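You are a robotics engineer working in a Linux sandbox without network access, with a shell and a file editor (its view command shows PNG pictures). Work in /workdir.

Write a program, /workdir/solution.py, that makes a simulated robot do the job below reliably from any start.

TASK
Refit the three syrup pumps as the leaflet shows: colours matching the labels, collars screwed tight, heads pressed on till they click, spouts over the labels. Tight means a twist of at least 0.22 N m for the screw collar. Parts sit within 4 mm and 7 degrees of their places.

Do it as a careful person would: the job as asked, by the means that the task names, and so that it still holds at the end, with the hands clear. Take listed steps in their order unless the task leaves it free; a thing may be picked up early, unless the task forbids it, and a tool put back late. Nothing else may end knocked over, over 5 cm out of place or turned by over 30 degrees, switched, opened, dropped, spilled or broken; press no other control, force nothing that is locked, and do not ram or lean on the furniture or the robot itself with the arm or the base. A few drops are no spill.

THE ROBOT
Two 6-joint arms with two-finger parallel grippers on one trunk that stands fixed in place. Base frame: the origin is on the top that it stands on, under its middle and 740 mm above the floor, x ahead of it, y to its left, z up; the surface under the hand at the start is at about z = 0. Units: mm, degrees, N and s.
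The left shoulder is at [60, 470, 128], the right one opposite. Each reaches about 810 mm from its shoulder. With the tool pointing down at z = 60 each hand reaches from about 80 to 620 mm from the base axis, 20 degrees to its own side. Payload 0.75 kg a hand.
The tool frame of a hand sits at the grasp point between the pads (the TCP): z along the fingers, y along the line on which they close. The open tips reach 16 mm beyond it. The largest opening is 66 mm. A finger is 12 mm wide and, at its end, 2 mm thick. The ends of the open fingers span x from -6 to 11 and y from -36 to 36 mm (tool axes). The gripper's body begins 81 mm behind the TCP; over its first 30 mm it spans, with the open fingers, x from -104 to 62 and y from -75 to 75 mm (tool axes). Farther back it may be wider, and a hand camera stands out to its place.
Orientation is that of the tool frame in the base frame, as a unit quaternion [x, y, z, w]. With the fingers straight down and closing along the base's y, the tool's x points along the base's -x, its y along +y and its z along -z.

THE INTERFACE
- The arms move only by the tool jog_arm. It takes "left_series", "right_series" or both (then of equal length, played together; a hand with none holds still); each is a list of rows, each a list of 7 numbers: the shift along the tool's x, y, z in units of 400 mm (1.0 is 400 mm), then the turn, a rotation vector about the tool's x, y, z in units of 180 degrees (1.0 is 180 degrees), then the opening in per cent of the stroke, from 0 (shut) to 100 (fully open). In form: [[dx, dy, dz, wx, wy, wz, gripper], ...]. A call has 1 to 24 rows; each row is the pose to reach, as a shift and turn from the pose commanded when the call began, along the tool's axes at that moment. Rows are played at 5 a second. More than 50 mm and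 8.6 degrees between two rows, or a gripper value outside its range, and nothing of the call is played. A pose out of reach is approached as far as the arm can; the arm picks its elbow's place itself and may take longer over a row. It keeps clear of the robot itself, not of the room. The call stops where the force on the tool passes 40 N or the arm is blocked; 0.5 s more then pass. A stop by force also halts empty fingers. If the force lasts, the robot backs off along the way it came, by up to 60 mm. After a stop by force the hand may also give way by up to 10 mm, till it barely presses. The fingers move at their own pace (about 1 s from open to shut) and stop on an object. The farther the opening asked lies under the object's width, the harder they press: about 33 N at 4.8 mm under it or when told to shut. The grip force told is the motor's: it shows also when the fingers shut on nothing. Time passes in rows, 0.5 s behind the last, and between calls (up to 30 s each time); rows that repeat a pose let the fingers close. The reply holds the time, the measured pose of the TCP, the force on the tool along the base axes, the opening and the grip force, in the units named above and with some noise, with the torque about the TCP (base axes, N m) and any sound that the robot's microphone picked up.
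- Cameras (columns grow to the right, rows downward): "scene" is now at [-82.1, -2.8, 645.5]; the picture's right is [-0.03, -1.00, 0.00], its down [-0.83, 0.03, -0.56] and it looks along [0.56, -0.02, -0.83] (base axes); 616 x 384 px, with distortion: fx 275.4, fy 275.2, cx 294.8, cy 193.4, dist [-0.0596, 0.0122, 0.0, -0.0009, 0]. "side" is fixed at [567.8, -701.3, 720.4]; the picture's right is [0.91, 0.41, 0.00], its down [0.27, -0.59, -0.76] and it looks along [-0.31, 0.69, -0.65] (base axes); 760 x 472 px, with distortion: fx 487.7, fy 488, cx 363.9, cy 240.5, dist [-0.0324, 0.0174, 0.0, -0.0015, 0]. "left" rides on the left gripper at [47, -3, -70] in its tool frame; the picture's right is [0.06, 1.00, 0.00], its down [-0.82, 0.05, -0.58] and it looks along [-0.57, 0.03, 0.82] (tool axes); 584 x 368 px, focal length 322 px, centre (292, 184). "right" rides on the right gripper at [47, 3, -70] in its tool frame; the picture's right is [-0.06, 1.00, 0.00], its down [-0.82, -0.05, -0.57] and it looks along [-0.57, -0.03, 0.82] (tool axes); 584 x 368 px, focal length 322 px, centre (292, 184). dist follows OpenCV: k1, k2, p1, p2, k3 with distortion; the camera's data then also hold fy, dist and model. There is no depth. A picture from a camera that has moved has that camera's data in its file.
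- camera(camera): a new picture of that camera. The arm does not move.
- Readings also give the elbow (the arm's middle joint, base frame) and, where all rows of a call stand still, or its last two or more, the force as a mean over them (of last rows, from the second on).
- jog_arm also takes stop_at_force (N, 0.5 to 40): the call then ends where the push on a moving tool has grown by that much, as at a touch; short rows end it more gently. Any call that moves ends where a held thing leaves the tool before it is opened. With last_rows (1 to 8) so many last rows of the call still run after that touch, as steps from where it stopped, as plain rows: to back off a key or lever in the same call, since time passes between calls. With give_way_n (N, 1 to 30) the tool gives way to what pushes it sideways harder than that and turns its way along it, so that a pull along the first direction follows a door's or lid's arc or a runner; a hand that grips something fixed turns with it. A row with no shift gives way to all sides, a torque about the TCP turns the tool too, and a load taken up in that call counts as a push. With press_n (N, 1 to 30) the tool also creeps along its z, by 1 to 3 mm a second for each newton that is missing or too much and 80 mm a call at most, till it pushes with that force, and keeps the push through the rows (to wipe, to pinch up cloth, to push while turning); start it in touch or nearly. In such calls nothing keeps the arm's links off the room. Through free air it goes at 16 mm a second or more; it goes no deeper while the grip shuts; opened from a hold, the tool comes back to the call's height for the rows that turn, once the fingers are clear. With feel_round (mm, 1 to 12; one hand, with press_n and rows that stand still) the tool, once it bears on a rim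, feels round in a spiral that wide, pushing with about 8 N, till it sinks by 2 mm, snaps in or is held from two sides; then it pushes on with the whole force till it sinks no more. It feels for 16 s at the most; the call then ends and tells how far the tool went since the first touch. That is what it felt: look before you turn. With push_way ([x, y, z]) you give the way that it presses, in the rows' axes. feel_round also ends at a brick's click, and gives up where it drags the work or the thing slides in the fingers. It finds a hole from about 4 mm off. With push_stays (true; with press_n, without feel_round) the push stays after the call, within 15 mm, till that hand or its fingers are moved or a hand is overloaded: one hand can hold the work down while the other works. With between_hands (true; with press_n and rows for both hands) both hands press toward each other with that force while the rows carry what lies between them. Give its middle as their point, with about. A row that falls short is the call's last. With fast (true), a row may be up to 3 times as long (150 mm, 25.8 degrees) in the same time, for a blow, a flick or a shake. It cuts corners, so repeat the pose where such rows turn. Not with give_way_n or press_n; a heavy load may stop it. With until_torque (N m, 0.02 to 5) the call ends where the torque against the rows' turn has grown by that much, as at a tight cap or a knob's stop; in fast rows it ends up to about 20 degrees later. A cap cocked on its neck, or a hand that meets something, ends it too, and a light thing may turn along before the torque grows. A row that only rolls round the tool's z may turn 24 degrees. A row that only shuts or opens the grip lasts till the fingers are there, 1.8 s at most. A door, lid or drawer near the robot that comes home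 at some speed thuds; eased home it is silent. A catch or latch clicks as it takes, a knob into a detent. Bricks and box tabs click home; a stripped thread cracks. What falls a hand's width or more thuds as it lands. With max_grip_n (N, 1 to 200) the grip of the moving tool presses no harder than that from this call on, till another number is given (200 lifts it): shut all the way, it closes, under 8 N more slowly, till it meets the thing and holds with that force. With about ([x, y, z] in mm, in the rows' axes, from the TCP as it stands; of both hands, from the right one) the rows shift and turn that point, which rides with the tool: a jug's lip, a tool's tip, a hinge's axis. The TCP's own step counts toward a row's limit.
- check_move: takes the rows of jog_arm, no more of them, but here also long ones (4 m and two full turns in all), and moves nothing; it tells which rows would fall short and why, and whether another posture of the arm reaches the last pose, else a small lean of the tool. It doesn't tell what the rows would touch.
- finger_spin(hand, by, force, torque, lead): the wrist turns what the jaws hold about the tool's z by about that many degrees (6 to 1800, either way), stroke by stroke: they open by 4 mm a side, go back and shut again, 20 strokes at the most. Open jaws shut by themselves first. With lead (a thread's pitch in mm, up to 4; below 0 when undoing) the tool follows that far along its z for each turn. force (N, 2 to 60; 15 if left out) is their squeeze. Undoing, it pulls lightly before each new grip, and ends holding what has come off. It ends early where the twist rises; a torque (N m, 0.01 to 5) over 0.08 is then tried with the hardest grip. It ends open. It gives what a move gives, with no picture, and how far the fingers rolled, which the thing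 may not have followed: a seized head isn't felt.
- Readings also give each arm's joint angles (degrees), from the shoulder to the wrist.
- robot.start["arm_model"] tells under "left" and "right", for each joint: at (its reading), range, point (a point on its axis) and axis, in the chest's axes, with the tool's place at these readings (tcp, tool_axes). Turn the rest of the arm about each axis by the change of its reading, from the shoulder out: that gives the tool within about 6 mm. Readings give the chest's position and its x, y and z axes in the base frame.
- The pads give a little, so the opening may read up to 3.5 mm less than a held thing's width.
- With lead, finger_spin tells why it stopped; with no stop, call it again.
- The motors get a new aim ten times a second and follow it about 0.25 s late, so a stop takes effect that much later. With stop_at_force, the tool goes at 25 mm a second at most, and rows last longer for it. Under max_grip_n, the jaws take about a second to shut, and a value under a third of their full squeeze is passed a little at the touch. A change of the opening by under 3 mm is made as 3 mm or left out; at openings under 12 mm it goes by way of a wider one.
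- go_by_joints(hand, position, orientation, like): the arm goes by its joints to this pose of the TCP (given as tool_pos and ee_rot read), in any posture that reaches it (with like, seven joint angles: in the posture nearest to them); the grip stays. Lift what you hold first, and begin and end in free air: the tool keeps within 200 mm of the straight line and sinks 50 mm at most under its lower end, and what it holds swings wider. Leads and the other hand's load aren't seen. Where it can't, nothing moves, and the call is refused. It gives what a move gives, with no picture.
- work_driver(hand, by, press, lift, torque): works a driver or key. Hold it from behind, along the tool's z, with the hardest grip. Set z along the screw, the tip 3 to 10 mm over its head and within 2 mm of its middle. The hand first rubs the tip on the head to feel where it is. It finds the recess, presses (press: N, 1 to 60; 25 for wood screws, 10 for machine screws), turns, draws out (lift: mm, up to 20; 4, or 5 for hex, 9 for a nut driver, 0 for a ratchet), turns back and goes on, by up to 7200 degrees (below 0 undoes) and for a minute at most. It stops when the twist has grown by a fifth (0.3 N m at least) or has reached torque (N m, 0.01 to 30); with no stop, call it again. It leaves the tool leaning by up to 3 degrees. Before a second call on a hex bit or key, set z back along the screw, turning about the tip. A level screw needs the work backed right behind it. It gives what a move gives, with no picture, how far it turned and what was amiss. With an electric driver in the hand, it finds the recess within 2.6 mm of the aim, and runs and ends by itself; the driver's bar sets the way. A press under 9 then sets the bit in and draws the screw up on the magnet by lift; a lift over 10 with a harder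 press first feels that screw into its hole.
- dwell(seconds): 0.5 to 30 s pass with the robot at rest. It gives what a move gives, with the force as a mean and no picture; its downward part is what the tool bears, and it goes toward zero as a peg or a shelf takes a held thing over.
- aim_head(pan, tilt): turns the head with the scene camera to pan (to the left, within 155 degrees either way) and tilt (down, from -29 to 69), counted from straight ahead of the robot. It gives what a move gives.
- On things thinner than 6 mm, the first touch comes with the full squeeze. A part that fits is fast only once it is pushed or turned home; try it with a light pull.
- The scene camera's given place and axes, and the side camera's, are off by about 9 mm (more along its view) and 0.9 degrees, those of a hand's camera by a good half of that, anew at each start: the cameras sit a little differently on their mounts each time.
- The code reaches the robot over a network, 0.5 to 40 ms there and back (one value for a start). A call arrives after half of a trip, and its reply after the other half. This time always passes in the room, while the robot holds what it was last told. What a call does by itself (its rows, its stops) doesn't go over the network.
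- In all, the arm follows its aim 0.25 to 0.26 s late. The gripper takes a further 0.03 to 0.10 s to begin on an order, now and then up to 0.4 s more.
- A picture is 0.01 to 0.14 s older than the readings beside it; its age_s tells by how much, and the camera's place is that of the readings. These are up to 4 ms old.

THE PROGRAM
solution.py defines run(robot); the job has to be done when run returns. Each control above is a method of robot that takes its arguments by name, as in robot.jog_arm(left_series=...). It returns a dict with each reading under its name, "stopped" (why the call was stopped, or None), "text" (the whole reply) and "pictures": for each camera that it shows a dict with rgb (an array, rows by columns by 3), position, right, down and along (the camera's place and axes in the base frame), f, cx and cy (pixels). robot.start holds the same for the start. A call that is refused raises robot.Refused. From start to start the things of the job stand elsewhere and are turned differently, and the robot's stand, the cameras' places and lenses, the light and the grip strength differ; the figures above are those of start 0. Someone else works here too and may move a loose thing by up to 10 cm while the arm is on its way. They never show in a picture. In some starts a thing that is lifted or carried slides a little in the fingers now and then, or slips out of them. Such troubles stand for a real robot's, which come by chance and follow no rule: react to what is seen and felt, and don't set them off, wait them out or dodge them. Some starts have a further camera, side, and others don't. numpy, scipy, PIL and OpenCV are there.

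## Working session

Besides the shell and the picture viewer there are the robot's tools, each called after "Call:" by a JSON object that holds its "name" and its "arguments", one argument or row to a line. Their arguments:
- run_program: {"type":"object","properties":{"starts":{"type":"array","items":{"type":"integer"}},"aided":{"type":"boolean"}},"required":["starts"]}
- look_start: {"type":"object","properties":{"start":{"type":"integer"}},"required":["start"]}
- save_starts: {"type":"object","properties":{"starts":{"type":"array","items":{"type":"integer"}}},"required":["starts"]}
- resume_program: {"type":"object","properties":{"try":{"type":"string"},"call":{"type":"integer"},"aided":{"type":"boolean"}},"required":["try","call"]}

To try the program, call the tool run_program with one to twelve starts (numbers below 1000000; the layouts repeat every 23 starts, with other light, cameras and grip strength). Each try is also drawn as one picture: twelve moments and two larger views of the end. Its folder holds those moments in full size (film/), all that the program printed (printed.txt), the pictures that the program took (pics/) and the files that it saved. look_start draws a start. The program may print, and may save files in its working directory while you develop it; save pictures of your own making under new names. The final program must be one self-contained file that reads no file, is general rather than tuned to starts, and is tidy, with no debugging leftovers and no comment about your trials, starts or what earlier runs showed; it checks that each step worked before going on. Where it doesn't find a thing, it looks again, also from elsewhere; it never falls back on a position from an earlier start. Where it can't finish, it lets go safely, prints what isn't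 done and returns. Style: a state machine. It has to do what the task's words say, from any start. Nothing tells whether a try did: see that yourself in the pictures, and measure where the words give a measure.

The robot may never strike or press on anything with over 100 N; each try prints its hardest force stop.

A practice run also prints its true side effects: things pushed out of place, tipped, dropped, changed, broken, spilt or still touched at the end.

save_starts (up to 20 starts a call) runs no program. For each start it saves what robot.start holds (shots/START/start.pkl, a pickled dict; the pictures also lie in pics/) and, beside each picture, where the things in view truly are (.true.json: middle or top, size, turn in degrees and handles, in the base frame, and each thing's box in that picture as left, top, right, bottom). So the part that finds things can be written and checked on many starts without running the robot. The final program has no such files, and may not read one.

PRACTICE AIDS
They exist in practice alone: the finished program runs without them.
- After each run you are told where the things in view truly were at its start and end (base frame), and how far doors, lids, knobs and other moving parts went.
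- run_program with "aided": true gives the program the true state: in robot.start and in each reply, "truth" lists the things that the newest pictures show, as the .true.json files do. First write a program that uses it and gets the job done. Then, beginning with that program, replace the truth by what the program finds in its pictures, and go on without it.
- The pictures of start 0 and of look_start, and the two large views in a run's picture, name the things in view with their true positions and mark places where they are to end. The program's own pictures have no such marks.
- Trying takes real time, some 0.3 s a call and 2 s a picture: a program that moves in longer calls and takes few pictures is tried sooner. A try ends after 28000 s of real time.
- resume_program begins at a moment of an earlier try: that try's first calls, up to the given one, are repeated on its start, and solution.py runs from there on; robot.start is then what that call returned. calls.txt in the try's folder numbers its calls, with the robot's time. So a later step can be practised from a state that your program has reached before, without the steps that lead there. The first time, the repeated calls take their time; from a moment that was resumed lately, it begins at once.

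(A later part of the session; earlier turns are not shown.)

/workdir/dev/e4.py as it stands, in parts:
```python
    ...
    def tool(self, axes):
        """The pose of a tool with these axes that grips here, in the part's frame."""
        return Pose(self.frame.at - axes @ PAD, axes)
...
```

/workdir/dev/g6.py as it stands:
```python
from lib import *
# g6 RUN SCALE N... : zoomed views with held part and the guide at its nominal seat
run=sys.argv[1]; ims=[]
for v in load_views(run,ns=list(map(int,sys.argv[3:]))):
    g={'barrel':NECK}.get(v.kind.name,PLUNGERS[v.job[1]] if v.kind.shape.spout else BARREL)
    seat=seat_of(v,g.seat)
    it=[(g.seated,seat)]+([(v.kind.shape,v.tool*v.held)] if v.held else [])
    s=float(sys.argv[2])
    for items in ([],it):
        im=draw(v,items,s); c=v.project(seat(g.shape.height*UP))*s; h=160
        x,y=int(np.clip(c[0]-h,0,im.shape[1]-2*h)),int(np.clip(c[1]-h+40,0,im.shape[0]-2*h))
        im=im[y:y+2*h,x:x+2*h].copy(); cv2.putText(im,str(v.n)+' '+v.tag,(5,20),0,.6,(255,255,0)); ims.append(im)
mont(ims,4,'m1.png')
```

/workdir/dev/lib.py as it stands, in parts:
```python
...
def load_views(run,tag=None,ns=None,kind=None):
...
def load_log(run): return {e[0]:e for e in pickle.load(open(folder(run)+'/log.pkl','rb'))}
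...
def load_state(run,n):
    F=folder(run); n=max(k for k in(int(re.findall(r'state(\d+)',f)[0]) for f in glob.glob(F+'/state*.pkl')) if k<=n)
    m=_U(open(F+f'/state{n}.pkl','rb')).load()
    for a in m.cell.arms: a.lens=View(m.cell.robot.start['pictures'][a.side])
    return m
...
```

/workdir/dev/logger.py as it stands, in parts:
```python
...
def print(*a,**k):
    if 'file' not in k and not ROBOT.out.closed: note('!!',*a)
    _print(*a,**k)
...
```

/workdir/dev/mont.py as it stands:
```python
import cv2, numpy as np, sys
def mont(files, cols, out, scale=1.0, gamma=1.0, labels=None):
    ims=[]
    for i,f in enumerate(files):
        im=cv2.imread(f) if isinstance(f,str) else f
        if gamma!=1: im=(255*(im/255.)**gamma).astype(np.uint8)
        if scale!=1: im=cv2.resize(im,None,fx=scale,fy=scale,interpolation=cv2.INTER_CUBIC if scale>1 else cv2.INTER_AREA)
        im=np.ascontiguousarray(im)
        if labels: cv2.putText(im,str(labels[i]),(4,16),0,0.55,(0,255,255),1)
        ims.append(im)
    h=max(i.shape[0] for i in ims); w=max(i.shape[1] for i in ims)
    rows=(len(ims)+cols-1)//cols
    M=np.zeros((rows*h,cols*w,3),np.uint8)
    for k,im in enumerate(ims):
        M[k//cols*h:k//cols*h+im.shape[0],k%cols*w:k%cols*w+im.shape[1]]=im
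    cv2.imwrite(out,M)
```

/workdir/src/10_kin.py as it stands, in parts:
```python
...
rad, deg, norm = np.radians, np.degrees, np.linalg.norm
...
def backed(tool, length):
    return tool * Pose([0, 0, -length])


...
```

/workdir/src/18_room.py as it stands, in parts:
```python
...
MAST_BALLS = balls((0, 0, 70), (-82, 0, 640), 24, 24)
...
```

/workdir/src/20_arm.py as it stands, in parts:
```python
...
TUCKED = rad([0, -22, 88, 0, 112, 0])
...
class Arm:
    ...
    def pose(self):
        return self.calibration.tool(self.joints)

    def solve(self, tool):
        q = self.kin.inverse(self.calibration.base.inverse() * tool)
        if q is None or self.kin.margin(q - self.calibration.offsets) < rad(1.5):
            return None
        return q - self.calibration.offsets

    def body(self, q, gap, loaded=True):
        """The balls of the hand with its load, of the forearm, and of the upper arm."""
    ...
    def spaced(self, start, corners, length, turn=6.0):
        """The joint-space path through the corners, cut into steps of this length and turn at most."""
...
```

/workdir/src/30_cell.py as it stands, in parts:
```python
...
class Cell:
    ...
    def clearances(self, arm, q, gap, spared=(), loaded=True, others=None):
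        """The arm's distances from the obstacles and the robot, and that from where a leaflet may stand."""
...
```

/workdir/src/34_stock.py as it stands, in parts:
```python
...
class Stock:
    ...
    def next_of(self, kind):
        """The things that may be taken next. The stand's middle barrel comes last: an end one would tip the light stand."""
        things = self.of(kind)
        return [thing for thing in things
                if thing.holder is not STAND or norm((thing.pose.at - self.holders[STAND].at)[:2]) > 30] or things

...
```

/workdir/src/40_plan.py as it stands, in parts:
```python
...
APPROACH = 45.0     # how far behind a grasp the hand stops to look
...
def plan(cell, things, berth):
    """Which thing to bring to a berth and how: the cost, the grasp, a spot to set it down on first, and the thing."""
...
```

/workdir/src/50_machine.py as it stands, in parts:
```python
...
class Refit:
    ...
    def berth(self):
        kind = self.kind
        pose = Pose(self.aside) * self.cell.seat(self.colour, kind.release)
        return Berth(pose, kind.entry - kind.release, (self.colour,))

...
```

View /workdir/runs/025_start45/film.png

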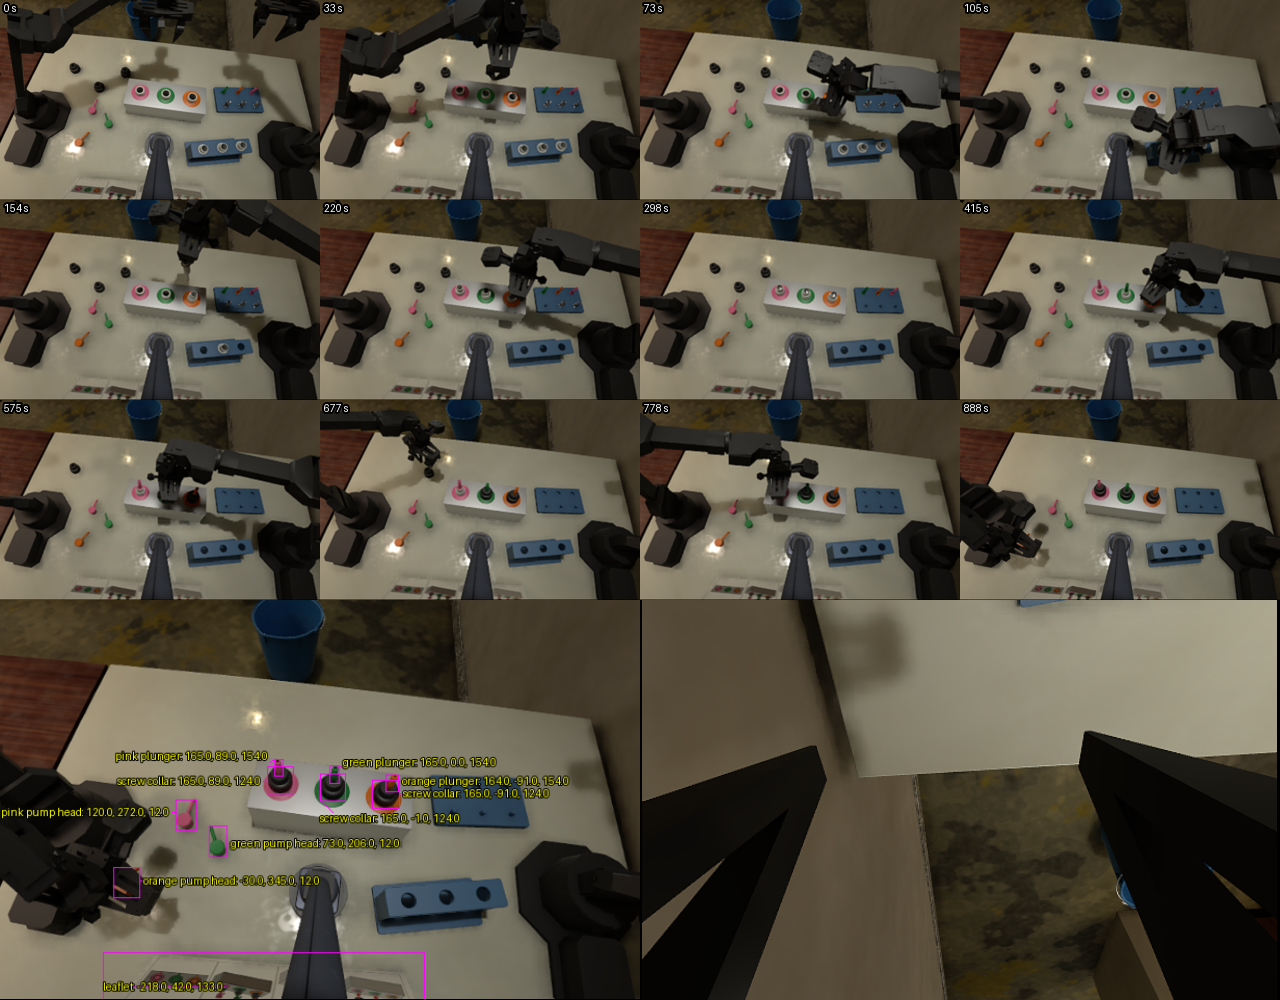

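```bash
cd /workdir/dev; cat > v1.py <<'EOF'
from lib import *
run='025_start45'
L=load_log(run)
for n in range(455,468):
    e=L[n]; r=e[3]
    T=[t for t in (r.get('truth') or []) if 'orange pump head' in t['name']]
    print(n,e[1],r.get('left_tool_pos'),r.get('left_joint angles'),T and (T[0]['centre'],T[0]['yaw']), r.get('left_wrist_force'))
m=load_state(run,456); cell=m.cell
cost,g,spot,thing=plan(cell,m.stock.next_of(m.kind),m.berth()); arm=g.arm
goal=arm.solve(backed(thing.pose*g.tool,APPROACH)); print(cost,deg(arm.joints),deg(goal),deg(arm.kin.limits).T)
other=cell.other(arm); others=np.vstack([MAST_BALLS,*other.body(other.joints,66)])
names=[str(getattr(n,'name',getattr(getattr(n,'kind',0),'name',n))) for n in cell.obstacles.names]+['own','others','wall']
def show(q):
    c,l=cell.clearances(arm,q,g.opening,others=others); k=np.argsort(c)[:3]
    print(deg(q).round(),[(names[i],round(c[i])) for i in k],'leaflet',round(l))
for share in (0,0.3,1):
    tk=lambda q:q+(TUCKED-q)*[0,1,1,1,1,0]*share
    print('share',share)
    for q in arm.spaced(arm.joints,[tk(arm.joints),tk(goal),goal],60,20): show(q)
EOF
python3 v1.py
```

```text
455 jog_arm [169.4, 94.3, 206.3] [75.2, 7.3, 0.0, 85.1, -2.9, 89.3, 50.7] ([-10.0, 279.0, 12.0], 63.0) [0.3, 0.1, -1.3]
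456 camera None None ([-10.0, 279.0, 12.0], 63.0) None
457 jog_arm [169.1, 94.7, 208.2] [75.3, 7.1, 0.0, 84.9, -2.8, 89.5, 50.7] ([-10.0, 279.0, 12.0], 63.0) [0.1, -0.1, -1.6]
458 jog_arm [169.3, 94.8, 209.1] [75.3, 7.1, 0.0, 84.8, -2.9, 89.6, 50.7] ([-10.0, 279.0, 12.0], 63.0) [0.7, -0.1, 0.0]
459 jog_arm [168.9, 94.2, 210.1] [75.3, 7.0, 0.0, 84.7, -2.8, 89.6, 50.7] ([-10.0, 279.0, 12.0], 63.0) [-0.2, -0.3, -1.1]
460 jog_arm [168.6, 94.0, 210.3] [75.3, 7.0, 0.0, 84.7, -2.7, 89.6, 50.7] ([-10.0, 279.0, 12.0], 63.0) [-0.9, 0.6, -0.4]
461 jog_arm [-1.0, 298.2, 127.5] [132.0, -19.7, 0.0, 134.4, -20.5, 84.0, 104.6] ([-10.0, 279.0, 12.0], 63.0) [-0.1, -0.4, 1.0]
462 jog_arm [-24.3, 288.7, 75.0] [127.0, -19.3, 0.0, 141.8, -13.6, 62.5, 114.4] ([-30.0, 343.0, 12.0], 75.0) [-0.5, -0.1, 0.4]
463 camera None None ([-30.0, 344.0, 12.0], 76.0) None
464 jog_arm [-24.2, 288.8, 74.8] [127.0, -19.2, 0.0, 141.8, -13.6, 62.5, 114.4] ([-30.0, 345.0, 12.0], 76.0) [0.2, -0.3, 1.0]
465 jog_arm [-23.9, 289.2, 73.8] [126.9, -19.2, 0.0, 142.0, -13.6, 62.2, 114.4] ([-30.0, 345.0, 12.0], 76.0) [-0.8, 0.0, 0.2]
466 jog_arm [-23.7, 289.3, 73.7] [126.9, -19.3, 0.0, 142.1, -13.6, 62.2, 114.4] ([-30.0, 345.0, 12.0], 76.0) [-0.8, 0.2, 0.3]
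467 jog_arm [-23.7, 289.3, 73.6] [126.9, -19.3, 0.0, 142.1, -13.6, 62.2, 114.4] ([-30.0, 345.0, 12.0], 76.0) [-0.4, -0.9, 0.1]
29.164964554855587 [75.23  7.28 85.07 -2.89 89.29 50.7 ] [127.2  -19.11 141.54 -13.48  62.54 114.16] [[-175.   -104.     11.23 -175.     12.   -172.  ]
 [ 175.     70.    178.    175.    126.    172.  ]]
share 0
[75.  7. 85. -3. 89. 51.] [('pink', 20), ('pink', 22), ('pink', 52)] leaflet 202
[83.  4. 93. -4. 85. 60.] [('pink', 46), ('pink', 46), ('pink', 53)] leaflet 151
[ 90.  -0. 101.  -6.  82.  69.] [('others', 55), ('station', 68), ('pink', 85)] leaflet 102
[ 98.  -4. 109.  -7.  78.  78.] [('others', 59), ('station', 86), ('pink', 88)] leaflet 58
[105.  -8. 117.  -9.  74.  87.] [('others', 81), ('wall', 96), ('green head', 104)] leaflet 20
[112. -12. 125. -10.  70.  96.] [('wall', 63), ('orange head', 86), ('orange head', 89)] leaflet -11
[120. -15. 133. -12.  66. 105.] [('wall', 37), ('orange head', 58), ('orange head', 61)] leaflet -35
[127. -19. 142. -13.  63. 114.] [('wall', 18), ('orange head', 38), ('own', 41)] leaflet -38
[127. -19. 142. -13.  63. 114.] [('wall', 18), ('orange head', 38), ('own', 41)] leaflet -38
share 0.3
[75.  3. 86. -2. 93. 51.] [('pink', 43), ('pink', 45), ('pink', 79)] leaflet 210
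[75. -2. 86. -2. 96. 51.] [('pink', 72), ('pink', 75), ('pink', 106)] leaflet 216
[84. -5. 93. -3. 93. 61.] [('pink', 89), ('pink', 90), ('others', 96)] leaflet 165
[93. -8. 99. -4. 90. 72.] [('others', 76), ('wall', 94), ('pink', 124)] leaflet 115
[101. -11. 106.  -6.  87.  82.] [('wall', 65), ('others', 81), ('station', 143)] leaflet 69
[110. -14. 112.  -7.  84.  93.] [('wall', 39), ('others', 102), ('own', 151)] leaflet 28
[119. -17. 119.  -8.  81. 104.] [('wall', 21), ('own', 128), ('orange head', 136)] leaflet -6
[127. -20. 125.  -9.  77. 114.] [('wall', 11), ('own', 104), ('robot', 115)] leaflet -33
[127. -20. 134. -11.  70. 114.] [('wall', 15), ('orange head', 75), ('own', 76)] leaflet -44
[127. -19. 142. -13.  63. 114.] [('wall', 18), ('orange head', 38), ('own', 41)] leaflet -38
share 1
[75. -0. 86. -2. 95. 51.] [('pink', 62), ('pink', 65), ('pink', 97)] leaflet 214
[ 75.  -7.  87.  -1. 101.  51.] [('wall', 100), ('pink', 114), ('pink', 116)] leaflet 223
[ 75. -15.  87.  -1. 106.  51.] [('wall', 28), ('pink', 167), ('pink', 169)] leaflet 227
[ 75. -22.  88.   0. 112.  51.] [('wall', -42), ('own', 180), ('others', 207)] leaflet 228
[ 88. -22.  88.   0. 112.  67.] [('wall', -50), ('own', 173), ('others', 178)] leaflet 185
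[101. -22.  88.   0. 112.  82.] [('wall', -46), ('others', 164), ('own', 172)] leaflet 142
[114. -22.  88.   0. 112.  98.] [('wall', -31), ('others', 171), ('own', 171)] leaflet 104
[127. -22.  88.   0. 112. 114.] [('wall', -5), ('own', 172), ('others', 196)] leaflet 79
[127. -21.  99.  -3. 102. 114.] [('wall', 0), ('own', 165), ('others', 180)] leaflet 34
[127. -21. 109.  -5.  92. 114.] [('wall', 4), ('own', 147), ('robot', 171)] leaflet 9
[127. -20. 120.  -8.  82. 114.] [('wall', 9), ('own', 121), ('robot', 132)] leaflet -24
[127. -20. 131. -11.  72. 114.] [('wall', 13), ('own', 86), ('orange head', 88)] leaflet -41
[127. -19. 142. -13.  63. 114.] [('wall', 18), ('orange head', 38), ('own', 41)] leaflet -38
```

```bash
cd /workdir; W=170 dev/nt 025_start47 345 475 '>> stopped'; echo; W=170 dev/nt 025_start66 318 410 '>> stopped'
```

```text
345 held 0.52 [-0.   0.9  0. ] [-0.3  0.9 -0. ]
345 station 84 0.88 [-0.2 -0.3  0.6  0.   0.   0. ]
345 guide 0.57 130 0.70 [ 0.2 -0.2  0.1]
349 mouth [-1.1  1.4  7.7] [ 0.2 -0.2  0. ]
350 in -2 [-1.7 -1.9  9.7] [-1.8 -2.4 -1.7] STOP
353 station 79 0.75 [-0.   0.  -0.3  0.   0.  -0. ]
353 mouth seen 0.08 22.80
353 on pump 0.52
353 sits [-1.  -1.  13.8  0.   0.   0. ]
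353 == screw
357 station 120 0.83 [ 0.6  0.8 -0.8  0.   0.   0.2]
360 stroke 0.00 40.10 [ -0.8  -0.6 120.5] [ 0.  -2.1 -0.2]
361 turned 6.40 [ 0.9 -0.6 -0.3] 0.02 None
362 turned 163.00 [ 1.8 -2.1 -0.3] -0.00 None
366 stroke 326.50 40.00 [  1.   -1.2 120. ] [-1.   1.3  1.6]
367 turned 6.50 [-2.2  3.   1.4] 0.04 None
368 turned 163.10 [-0.8  1.3  2.1] 0.01 None
373 stroke 652.70 39.40 [  0.    0.1 119.3] [-0.9  3.2 -0.6]
374 turned 6.00 [-0.3  1.2  0.5] 0.01 None
375 turned 163.30 [-0.9  2.2  4.5] 0.06 None
380 stroke 979.30 38.90 [  0.6  -1.6 119.9] [-0.2  2.4 -0.1]
381 turned 7.00 [-2.3  2.8  5.3] 0.07 None
382 turned 162.90 [-2.2  1.3  3.9] 0.04 None
388 stroke 1305.00 40.10 [ -0.4  -0.1 119.3] [ 1.4 -4.7 -0.1]
389 turned 6.60 [ 1.  -6.   0.2] 0.07 None
390 turned 163.10 [ 1.1 -5.4 -0.2] 0.03 None
395 stroke 1631.00 40.50 [ -0.5  -0.3 120.7] [ 2.4 -4.9 -0.5]
396 turned 6.80 [ 1.8 -4.7  0.5] 0.05 None
397 turned 163.10 [ 1.7 -3.5  0.7] 0.07 None
402 stroke 1957.00 40.80 [ -0.7   0.4 118.4] [-1.9  2.6  0.2]
403 turned 6.00 [-2.5  1.2  0.8] 0.08 None
404 turned 163.30 [-2.8  6.2  1. ] 0.09 None
406 !! screw: the collar doesn't get tight
406 == recover
410 station 113 0.89 [-0.2 -0.2  0.2  0.   0.  -0. ]
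410 mouth seen 0.05 34.28
410 on pump 0.49
410 sits [0.  0.  1.9 0.  0.  0. ]
410 == screw
412 station 128 0.89 [ 0.1  0.  -0.   0.   0.   0. ]
416 stroke 0.00 41.10 [ -0.6   0.4 120.1] [ 1.4 -3.1  0.4]
417 turned -61.80 [-1.2  1.3  3.1] -0.19 stopped in row 15 (left hand): the torque grew by the amount asked; the commanded pose is now the measured one
418 creep -61.60 0.19
419 creep -60.10 0.25
420 creep -59.40 0.29
421 creep -58.50 0.33
422 creep -58.20 0.37
423 creep -57.90 0.31
424 creep -57.20 0.37
425 creep -56.90 0.34
426 creep -56.20 0.36
427 creep -55.90 0.32
428 creep -55.30 0.37
429 creep -54.70 0.38
432 station 130 0.88 [-0.3 -0.2  0.6  0.   0.  -0.2]
432 mouth seen 0.08 16.59
432 on pump 0.39
432 sits [-1.   1.   6.1  0.   0.   0. ]
432 !! check: the collar has got tight before it is down
432 == recover
435 station 139 0.90 [ 0.1 -0.1 -0.3  0.   0.   0. ]
435 mouth seen 0.09 16.31
435 on pump 0.41
435 sits [0.  0.  1.2 0.  0.  0. ]
435 == screw
437 station 133 0.89 [ 0.1  0.2 -0.5  0.   0.   0.2]
440 stroke 0.00 40.00 [ -0.6  -1.3 120. ] [-2.2  3.1 -0.4]
441 turned -161.50 [ 1.4 -0.4  2. ] -0.37 stopped in row 2 (left hand): the torque grew by the amount asked; the commanded pose is now the measured one
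442 creep -161.80 0.29
443 creep -161.30 0.40
444 creep -161.10 0.29
445 creep -160.20 0.47
446 creep -160.00 0.35
447 creep -159.70 0.53
448 creep -159.40 0.45
451 station 134 0.91 [ 0.   0.1  0.1  0.   0.  -0.1]
451 mouth seen 0.15 16.16
451 on pump 0.52
451 sits [0.  0.  0.5 0.  0.  0. ]
451 plan collar pink [  96.1 -324.2   -0.5] 8.27 right [ 0.   0.  30.5] [ 0.2 -0.4 -0.9] None
455 sighted 0.63 0.70 [-1.2  2.6  1.4  0.   0.   0.2]
457 second 0.51 [ 0.3 -0.1 -0.4  0.   0.   0. ]
460 == pick
461 gripped 28.60 [ 0.3 -0.2 -0.1]
465 held 0.51 [-2.5  0.4  3.2] [ 0.2 -3.8  0.2]
465 station 85 0.89 [-0.8 -0.4  1.   0.   0.   0. ]
465 guide 0.64 138 0.74 [-0.5  0.4  0.1]
468 mouth [0.3 0.4 8.8] [-0.5  0.4  0. ]
469 in -2 [ 1.  -0.7  0.7] [-0.5 -1.9  6.7] None
472 station 95 0.86 [ 0.5 -0.4 -0.6  0.   0.  -0.1]
472 mouth seen 0.03 37.89
472 on pump 0.63
472 sits [0.  1.  9.6 0.  0.  0. ]
472 == screw
475 station 78 0.82 [-0.2  1.3  0.5  0.   0.   0. ]

321 mouth [ 0.4 -0.5  5.8] [0.6 0.2 0. ]
322 in -2 [-1.8 -3.4 10.4] [-0.4 -3.1 -1.1] STOP
325 station 108 0.86 [-0.   0.1 -0.   0.   0.  -0. ]
325 mouth seen 0.09 30.84
325 on pump 0.41
325 sits [ 0.  -1.  12.4  0.   0.   0. ]
325 == screw
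329 station 138 0.86 [ 0.   0.2 -0.3  0.   0.   0.1]
332 stroke 0.00 39.80 [  1.2  -1.  120.2] [1.  0.  5.8]
333 turned 7.00 [0.7 0.3 6.8] 0.05 None
334 turned 162.90 [-0.1  0.9  6.9] 0.08 None
338 stroke 325.80 40.60 [  0.4  -1.  122.2] [ 0.5 -1.1 -0.2]
339 turned 6.70 [-0.5 -0.3 -0.6] 0.06 None
340 turned 162.80 [ 0.7 -3.2  0.4] 0.03 None
346 stroke 651.60 39.80 [  0.6  -0.1 117.8] [0.4 0.6 4.4]
347 turned 6.40 [-0.6  2.2  6.2] 0.05 None
348 turned 163.00 [0.2 3.  7.1] 0.05 None
353 stroke 977.50 40.60 [  0.4   0.6 120.3] [ 0.5 -3.3  0.1]
354 turned 6.00 [ 0.8 -1.6  0. ] -0.00 None
355 turned 163.10 [ 0.8 -1.6  0.3] 0.03 None
360 stroke 1303.70 40.60 [ -0.    2.1 120.6] [-0.1 -1.9  0.3]
361 turned 6.20 [-0.4 -3.  -1.3] 0.04 None
362 turned 163.20 [-0.5 -3.1  2.9] 0.05 None
367 stroke 1630.20 39.80 [ -0.1  -0.5 122.6] [-0.1  2.3  0.8]
368 turned 6.30 [ 1.   1.  -0.2] 0.02 None
369 turned 163.20 [ 0.6 -0.4  0.7] 0.07 None
375 stroke 1956.70 39.80 [ -0.   -0.  118.3] [-1.9  4.6  0.9]
376 turned 6.30 [-1.1  3.5  0.7] 0.10 None
377 turned 163.50 [-1.1  5.4  0. ] 0.04 None
379 !! screw: the collar doesn't get tight
379 == recover
383 station 113 0.87 [-0.  -0.1  0.2  0.   0.   0.1]
383 mouth seen 0.06 38.04
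383 on pump 0.48
383 sits [0.  0.  4.7 0.  0.  0. ]
383 == screw
385 station 143 0.90 [-0.2 -0.1  0.1  0.   0.  -0.1]
388 stroke 0.00 39.80 [  0.2  -0.6 119.4] [-0.4 -0.6  6.7]
389 turned 6.90 [-1.2 -1.   3.1] 0.06 None
390 turned 163.10 [-1.4 -2.3  7.8] 0.10 None
396 stroke 326.10 40.60 [  0.2   1.7 121.7] [ 0.9 -4.2  0.6]
397 turned -42.00 [ 0.1  0.2 -0.9] -0.37 stopped in row 18 (left hand): the torque grew by the amount asked; the commanded pose is now the measured one
398 creep -42.10 0.23
399 creep -41.90 0.43
400 creep -41.80 0.35
401 creep -41.20 0.67
402 creep -41.00 0.45
405 station 157 0.93 [ 0.2  0.5 -0.1  0.   0.  -0.1]
405 mouth seen 0.09 17.51
405 on pump 0.46
405 sits [0.  0.  1.2 0.  0.  0. ]
405 plan collar pink [ 164.8 -354.1   -0.4] 7.23 right [ 0.   0.  30.5] [ 0.  -0.3 -0.9] None
408 sighted 0.62 0.69 [-0.1  2.7  0.3  0.   0.  -0. ]
410 second 0.65 [-0.1  0.1  0.4  0.   0.   0. ]
```

```bash
cd /workdir; W=170 dev/nt 025_start66 460 614 '>> stopped\|second\|station'; echo; W=170 dev/nt 025_start50 112 235 '>> stopped\|see \|spout\|slots\|holder'
```

```text
460 creep -48.40 0.39
463 mouth seen 0.12 18.45
463 on pump 0.51
463 sits [0.  0.  1.2 0.  0.  0. ]
463 plan orange head orange [ 339.4 -308.8   -0.3] 27.66 right [ 0.  0. 20.] [-0.5 -0.4 -0.8] None
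466 spout 0.95
466 sighted 0.82 0.78 [ 0.6  1.2  0.3  0.   0.  -0.6]
469 == pick
470 gripped 26.90 [-0.3 -0.4  1.1]
473 held 0.64 [ 1.  -0.4 -1.2] [0.2 0.8 0.2]
473 guide 0.64 47 0.72 [2.  2.8 0.1]
477 mouth [ 0.8 -0.4  9.3] [2.  2.8 0. ]
478 in [0.9 1.6 4.9] [-0.1  4.2  4.5] None
480 pressed 15 False [ 1.  -0.1 -3. ] 26.90
480 in [ 1.  -0.1 -3. ] [ 0.9 -1.5  5.1] None
482 pressed 20 False [ 2.3 -0.6 -3.1] 26.90
485 held 0.19 [ 1.1 -0.6 -0.8] [0.6 1.8 0.1]
485 !! carry: the orange head has been pushed askew in the fingers
485 == recover
486 == set_down
489 held 0.24 [ 0.5 -0.6 -0.8] [-0.6  2.2 -0.8]
495 located orange head [(np.float64(0.82), 2), (np.float64(0.47), 66), (np.float64(0.43), 95), (np.float64(0.77), 157)]
497 located orange head [(np.float64(0.84), 0), (np.float64(0.37), 89), (np.float64(0.41), 93), (np.float64(0.48), 168)]
500 located orange head [(np.float64(0.81), 0), (np.float64(0.27), 82), (np.float64(0.38), 95), (np.float64(0.49), 175)]
500 inspected [ 211.9 -236.8    0. ] 0.81
500 plan orange head orange [ 211.9 -236.7    1.2] 15.93 right [ 0.  0. 20.] [-0.5 -0.4 -0.8] None
500 stray [ 211.9 -236.8   13.2] 0.41 truth ([232.0, -246.0, 12.0], 0)
503 sighted 0.83 0.78 [-1.2 -0.2 -0.5 -0.2 -0.7  0.1]
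507 == pick
508 gripped 26.90 [0.  0.4 1.1]
512 held 0.61 [ 0.  -0.1  0.1] [ 0.1 -0.1  0.2]
512 guide 0.53 29 0.63 [1.3 2.7 0. ]
515 mouth [-0.4 -0.1  5.3] [2.  2.8 0. ]
516 in [0.5 1.6 4.8] [0.2 4.3 2. ] None
518 pressed 15 False [ 4.1  2.1 -0.6] 26.90
518 in [ 4.1  2.1 -0.6] [0.  0.7 8. ] None
521 held 0.19 [ 2.3 -0.8 -2. ] [-0.   7.1 -0.6]
521 !! carry: the orange head has been pushed askew in the fingers
521 == recover
522 == set_down
524 held 0.21 [ 3.  -0.9 -1.7] [0.9 9.9 0.8]
530 located orange head [(np.float64(0.83), 0), (np.float64(0.57), 83), (np.float64(0.55), 58), (np.float64(0.58), 167)]
535 located orange head [(np.float64(0.83), 0), (np.float64(0.46), 76), (np.float64(0.42), 89), (np.float64(0.5), 170)]
539 located orange head [(np.float64(0.83), 0), (np.float64(0.41), 62), (np.float64(0.4), 98), (np.float64(0.57), 167)]
539 inspected [ 73.4 -96.8   0. ] 0.83
539 plan orange head orange [ 73.4 -97.    1.4] 1.78 left [ 0.  0. 20.] [-0.1  0.  -1. ] None
539 stray [ 73.4 -96.8  13.4] 0.91 truth ([60.0, -98.0, 12.0], 0)
541 sighted 0.81 0.74 [ 0.  -0.1  0.4  0.2  1.2  0.3]
545 == pick
546 gripped 26.90 [ 1.  -1.8  6.3]
549 held 0.74 [ 0.3 -0.3 -0.2] [0.1 0.2 0.3]
549 guide 0.80 85 0.92 [1.1 1.  0. ]
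553 mouth [0.1 1.2 8. ] [1.1 1.  0. ]
554 in [-0.1 -1.4 -0.6] [-0.5 -1.1  7.8] None
555 >> heard: snap
556 pressed 15 True [-1.3  0.7 -7. ] 26.90
562 spout 0.84
562 head 0.74
562 sits [-0.4  0.6  0.4  1.6  0.8 -0.1]
562 plan green head green [ 319.1 -187.6   -0.1] 3.32 right [ 0.  0. 20.] [-0.2 -0.2 -1. ] None
565 spout -0.00
565 sighted 0.15 0.09 [  2.2  -0.7   0.2   0.    0.  -30. ]
565 !! approach: the green head isn't where it was
565 == recover
567 == search
569 see stand 0.98 0.99 [377.3 233.4  -0.7] -66.65
569 see board 0.94 0.98 [ 32.9 204.6   0.1] -84.05
569 spout 0.57
569 see green head 0.93 0.90 [ 264.2 -188.3   -0. ] 165.28
569 spout 0.68
569 see pink head 0.89 0.86 [ 156.5 -130.7    0.2] -163.11
569 plan green head green [ 264.2 -188.3   -0. ] 2.48 right [ 0.  0. 20.] [-0.2 -0.2 -1. ] None
571 spout 0.81
571 sighted 0.81 0.77 [0.2 1.6 0.3 0.  0.  0.8]
575 == pick
576 gripped 26.90 [ 1.3  2.7 -1.1]
579 held 0.60 [ 0.5 -0.3  0.1] [-0.5  0.6 -1.3]
579 guide 0.66 64 0.84 [ 1.1  0.4 -0. ]
583 mouth [ 0.2  1.9 10.6] [ 1.1  0.4 -0. ]
584 in [-0.1  0.8  1.4] [0.6 3.4 3. ] None
585 >> heard: snap
586 pressed 15 True [ 0.2 -0.  -7.4] 26.90
591 spout 0.92
591 head 0.68
591 sits [-0.1 -0.1 -0.1 -0.8 -0.1  0.2]
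591 plan pink head pink [ 156.5 -130.7    0.2] 4.81 right [ 0.  0. 20.] [-0.3 -0.2 -0.9] None
593 spout 0.76
593 sighted 0.79 0.77 [-0.6  0.9  1.   0.   0.   0.2]
597 == pick
598 gripped 26.90 [0.5 0.  4.5]
601 held 0.66 [-0.3 -0.3  1.5] [-0.2  0.7 -0.4]
601 guide 0.76 83 0.90 [ 0.  -0.7  0. ]
603 mouth [-0.5  0.4  7. ] [ 0.  -0.7  0. ]
604 in [1.4 1.3 0.5] [-0.2  0.2  6.1] None
605 >> heard: snap
606 pressed 15 True [ 1.5 -0.4 -7.2] 26.90
611 spout 0.92
611 head 0.57
611 sits [-0.4 -0.6 -0.2 -0.7 -1.  -0.7]
611 == finish
614 !! All three pumps are refitted.
614 !! calls 614 real 1040 cpu 98

112 second 0.86 [-0.3 -0.3  0.5  0.   0.  -0. ]
113 == pick
114 gripped 21.20 [ 0.1 -0.3  3.9]
119 >> heard: thud
119 !! carry: the left hand lost its load
119 == recover
121 == search
125 hints barrel [(np.float64(0.52), array([308., 103.,   0.])), (np.float64(0.47), array([322., 285.,   0.])), (np.float64(0.38), array([487., 149.,   0.]))]
127 located barrel [(np.float64(0.21), 45), (np.float64(0.28), 83), (np.float64(0.22), 112)]
127 inspected [305.7  96.4   0. ] 0.28
129 located barrel [(np.float64(0.39), 53), (np.float64(0.34), 85), (np.float64(0.36), 123)]
131 located barrel [(np.float64(0.27), 53), (np.float64(0.33), 80), (np.float64(0.35), 115)]
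131 inspected [321.5 300.5   0. ] 0.35
133 hints barrel [(np.float64(0.55), array([320., 371., 101.])), (np.float64(0.48), array([300., 364.,   0.])), (np.float64(0.48), array([303., 363.,   0.]))]
135 located barrel [(np.float64(0.29), 57), (np.float64(0.27), 94), (np.float64(0.47), 120)]
137 located barrel [(np.float64(0.23), 54), (np.float64(0.2), 83), (np.float64(0.26), 114)]
137 inspected [318.  339.3 101. ] 0.26
139 located barrel [(np.float64(0.32), 56), (np.float64(0.37), 77), (np.float64(0.33), 117)]
139 inspected [306.4 345.6   0. ] 0.37
142 hints barrel [(np.float64(0.63), array([364., 204.,   0.])), (np.float64(0.62), array([360., 201.,   0.])), (np.float64(0.49), array([421.,  30.,   0.]))]
145 located barrel [(np.float64(0.42), 57), (np.float64(0.7), 83), (np.float64(0.37), 100)]
148 located barrel [(np.float64(0.26), 54), (np.float64(0.71), 83), (np.float64(0.31), 117)]
150 located barrel [(np.float64(0.27), 64), (np.float64(0.7), 82), (np.float64(0.32), 119)]
150 inspected [359.9 220.7   0. ] 0.70
150 plan barrel pink [310.4 200.1   5.5] 24.94 left [  0.    0.  100.5] [ 0.6  0.  -0.8] None
150 stray [359.9 220.7  12.2] 82.96 truth ([366.0, 219.0, 11.0], 83)
153 sighted 0.87 0.84 [ 0.2  0.8  2.9 -0.6  1.4 -0.5]
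155 second 0.83 [ 0.1  0.1  0.9 -0.2  0.4  0. ]
157 == pick
158 gripped 20.90 [ 3.7 -0.5 -0.1]
159 !! carry: the left arm has no free way
159 == recover
164 held 0.62 [-1.7 -0.   2.3] [-0.5 -1.2 -0.5]
164 station 74 0.90 [-0.4  0.6  0.8  0.   0.  -0. ]
164 guide 0.88 114 0.80 [ 0.  -0.3 -0.2]
166 mouth [0.2 0.7 7.4] [ 0.  -0.3 -0. ]
167 in 81 [ 1.6 -0.1 82.1] [ 1.3 -3.5  0.7] None
168 in -2 [ 0.8 -1.3  0.4] [-0.6  0.1  4.7] None
171 station 63 0.85 [-0.3  0.3 -0.4  0.   0.   0.2]
171 mouth seen 0.74 57.87
171 sits [ 0.  -1.   0.5  0.   0.   0. ]
171 plan spring orange [182.8 316.   13. ] 3.56 left [ 0.  0. 32.] [ 0.1 -0.1 -1. ] None
173 sighted 0.90 0.79 [-1.9  1.7 -0.   0.   0.  -0. ]
175 second 0.86 [ 0.  -0.1  0.   0.   0.  -0. ]
176 == pick
177 gripped 14.00 [0.5 0.7 5.5]
179 >> heard: thud
179 !! carry: the left hand lost its load
179 == recover
181 == search
185 plan spring orange [181.3 260.   13. ] 0.02 left [ 0.  0. 32.] [ 0.  0. -1.] None
187 sighted 0.72 0.74 [ 3.5 -1.3  0.   0.   0.   0. ]
189 second 0.71 [-0.1 -0.1  0.   0.   0.  -0. ]
190 == pick
191 gripped 13.60 [-0.7 -0.3  6. ]
194 held 0.57 [-0.  -0.  -2.1] [0. 0. 0.]
194 station 173 0.93 [ 1.4 -0.9 -0.7  0.   0.  -0.2]
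194 guide 0.80 149 0.80 [-0.2 -0.1  0. ]
196 mouth [ 0.4 -0.6  8.7] [-0.2 -0.1  0. ]
197 in 13 [ 1.1  0.1 12. ] [-0.2 -0.4  1.1] None
198 in -2 [ 0.   0.5 -2.2] [ 0.4 -0.2  0.9] None
201 station 150 0.94 [-0.2  0.1  0.3  0.   0.   0.1]
201 mouth seen 0.80 19.33
201 coils 0.85
201 sits [0. 0. 0. 0. 0. 0.]
201 plan spring green [186.5 203.1  13. ] 0.10 left [ 0.  0. 32.] [ 0.1  0.  -1. ] None
203 sighted 0.73 0.84 [ 1.7 -3.8  0.   0.   0.  -0.4]
205 second 0.81 [ 0.2 -0.3  0.1  0.   0.   0.8]
206 == pick
207 gripped 14.00 [ 0.3 -0.2  4.9]
210 held 0.66 [0. 0. 0.] [0. 0. 0.]
210 station 100 0.93 [-0.5 -0.1  0.4  0.   0.  -0.2]
210 guide 0.82 157 0.85 [0.3 0.1 0. ]
212 mouth [-0.6 -0.7  7. ] [0.3 0.1 0. ]
213 in 13 [-0.2 -0.1 13.5] [ 0.9 -3.7  1. ] None
214 in -2 [ 0.3  0.8 -2.3] [ 0.3 -0.6  0.4] None
217 station 106 0.92 [ 0.2  0.2 -0.4  0.   0.   0.2]
217 mouth seen 0.74 23.97
217 coils 0.72
217 sits [0. 0. 0. 0. 0. 0.]
217 == search
222 hints spring [(np.float64(0.61), array([123., 258.,   0.])), (np.float64(0.45), array([255., 211.,   0.])), (np.float64(0.3), array([257., 200.,   0.]))]
224 located spring [(np.float64(0.7), 5), (np.float64(0.23), 103)]
227 located spring [(np.float64(0.47), 8), (np.float64(0.15), 101)]
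231 located spring [(np.float64(0.36), 3), (np.float64(0.17), 102)]
231 inspected [122.1 255.5   0. ] 0.36
231 plan spring pink [121.4 256.3  12.3] 5.21 left [ 0.  0. 32.] [ 0.3  0.1 -0.9] None
231 stray [122.1 255.5  32.1] 3.13 truth ([259.0, 211.0, 7.0], 90)
233 sighted 0.26 0.19 [ 0.9  0.8  0.6  0.9  0.3 -0. ]
233 !! approach: the spring isn't where it was
233 == recover
235 == search
```

```bash
cd /workdir/dev; python3 g6.py 025_start66 2 473 485 512 521; cat > v2.py <<'EOF'
from lib import *
run='025_start66'
L=load_log(run)
for v in load_views(run,ns=[473,485,512,521,549]):
    print(v.n,v.tool.at,v.tool.axes[:,2],v.pose.at,v.station.at)
for n in list(range(473,484))+list(range(512,520)):
    r=L[n][3]; print(n,r.get('right_tool_pos'),r.get('right_joint angles'),[(t['name'][:11],t['centre'],t['tilt']) for t in r.get('truth') or [] if 'orange' in t['name']])
EOF
python3 v2.py; grep -n "calibrated\|anchored" ../runs/025_start66/notes.txt; W=170 ./nt 025_start66 470 552 | grep station
```

```text
473 [145.13  35.4  245.57] [ 0.49  0.41 -0.77] [ 73.72 -18.71 276.19] [181.14  50.02   0.04]
485 [173.19  56.61 232.52] [ 0.49  0.43 -0.76] [101.87   1.18 260.86] [181.14  50.02   0.04]
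512 [147.1   39.54 253.54] [ 0.49  0.41 -0.77] [ 75.57 -14.73 283.42] [181.14  50.02   0.04]
521 [149.73  35.53 256.65] [ 0.49  0.42 -0.76] [ 78.13 -19.11 285.61] [181.14  50.02   0.04]
549 [130.74 104.12 283.06] [ 0.08 -0.05 -1.  ] [ 79.9  126.72 350.17] [181.14  50.02   0.04]
473 None None [('orange plun', [185.0, 140.0, 154.0], 0), ('orange pump', [132.0, 35.0, 226.0], 1)]
474 [181.1, 144.9, 227.6] [87.8, 37.6, 0.0, 43.6, -31.3, 70.0, 46.9] [('orange plun', [185.0, 140.0, 154.0], 0), ('orange pump', [170.0, 141.0, 206.0], 1)]
475 [180.1, 147.3, 221.9] [87.8, 37.6, 0.0, 44.7, -31.3, 68.5, 47.2] [('orange plun', [185.0, 140.0, 154.0], 0), ('orange pump', [170.0, 143.0, 200.0], 1)]
476 [179.9, 146.3, 217.8] [87.9, 37.6, 0.0, 45.4, -31.4, 68.3, 47.6] [('orange plun', [185.0, 140.0, 154.0], 0), ('orange pump', [170.0, 142.0, 196.0], 1)]
477 [180.0, 146.0, 222.5] [87.9, 37.5, 0.0, 44.7, -31.5, 68.9, 47.6] [('orange plun', [185.0, 140.0, 154.0], 0), ('orange pump', [170.0, 142.0, 201.0], 1)]
478 [179.7, 147.6, 214.1] [87.9, 36.6, 0.0, 48.4, -32.3, 65.5, 49.3] [('orange plun', [186.0, 141.0, 154.0], 1), ('orange pump', [169.0, 144.0, 192.0], 2)]
479 [179.6, 146.8, 205.6] [88.0, 37.3, 0.0, 48.4, -32.4, 66.1, 49.2] [('orange plun', [183.0, 138.0, 154.0], 11), ('orange pump', [168.0, 140.0, 192.0], 32)]
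480 [179.9, 146.7, 206.2] [88.0, 37.2, 0.0, 48.5, -32.4, 66.1, 49.2] [('orange plun', [183.0, 138.0, 154.0], 11), ('orange pump', [168.0, 139.0, 192.0], 31)]
481 [179.9, 146.4, 205.8] [88.2, 36.9, 0.0, 49.3, -33.4, 65.5, 49.5] [('orange plun', [183.0, 137.0, 154.0], 11), ('orange pump', [169.0, 139.0, 192.0], 31)]
482 [180.3, 145.9, 206.0] [88.2, 36.6, 0.0, 50.0, -33.8, 64.9, 49.5] [('orange plun', [184.0, 137.0, 154.0], 11), ('orange pump', [169.0, 139.0, 192.0], 31)]
483 [180.7, 146.4, 216.7] [87.8, 38.9, 0.0, 42.7, -30.8, 70.7, 46.9] [('orange plun', [185.0, 140.0, 154.0], 3), ('orange pump', [168.0, 139.0, 203.0], 32)]
512 None None [('orange plun', [185.0, 141.0, 154.0], 0), ('orange pump', [136.0, 42.0, 234.0], 0)]
513 [181.6, 142.2, 220.8] [87.5, 37.6, 0.0, 44.2, -30.3, 70.4, 46.3] [('orange plun', [185.0, 141.0, 154.0], 0), ('orange pump', [173.0, 140.0, 199.0], 1)]
514 [176.2, 144.7, 218.2] [88.0, 37.8, 0.0, 44.3, -30.3, 69.9, 46.7] [('orange plun', [185.0, 141.0, 154.0], 0), ('orange pump', [167.0, 142.0, 196.0], 0)]
515 [177.2, 144.7, 218.7] [87.9, 37.8, 0.0, 44.3, -30.3, 69.8, 46.8] [('orange plun', [185.0, 141.0, 154.0], 0), ('orange pump', [168.0, 142.0, 196.0], 0)]
516 [177.7, 145.8, 214.3] [87.9, 37.0, 0.0, 47.1, -31.1, 67.1, 48.4] [('orange plun', [185.0, 141.0, 154.0], 1), ('orange pump', [169.0, 144.0, 192.0], 1)]
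517 [180.1, 146.0, 208.2] [87.8, 37.4, 0.0, 47.5, -31.8, 66.9, 48.8] [('orange plun', [184.0, 138.0, 154.0], 7), ('orange pump', [171.0, 141.0, 193.0], 24)]
518 [180.6, 146.6, 208.8] [87.9, 37.4, 0.0, 47.7, -32.4, 66.6, 48.8] [('orange plun', [185.0, 138.0, 154.0], 7), ('orange pump', [171.0, 142.0, 193.0], 24)]
519 [176.3, 143.1, 221.1] [87.9, 37.8, 0.0, 43.6, -29.9, 70.9, 46.4] [('orange plun', [185.0, 141.0, 154.0], 0), ('orange pump', [166.0, 138.0, 206.0], 26)]
2:33 calibrated left 14 1.00 0.64 [ 0.3  0.2  0.6 -2.   0.1  1.5]
3:64 calibrated right 14 1.00 0.66 [0.1 0.1 0.3 0.7 1.2 3.6]
4:67 anchored [181.   50.5   0. ] -0.03 0.90
473 station 21 0.66 [ 0.7  1.1 -0.1  0.   0.   0.2]
512 station 17 0.85 [ 0.5  1.2 -0.2  0.   0.   0.1]
549 station 149 0.94 [ 0.   0.5 -0.4  0.   0.  -0.1]
```

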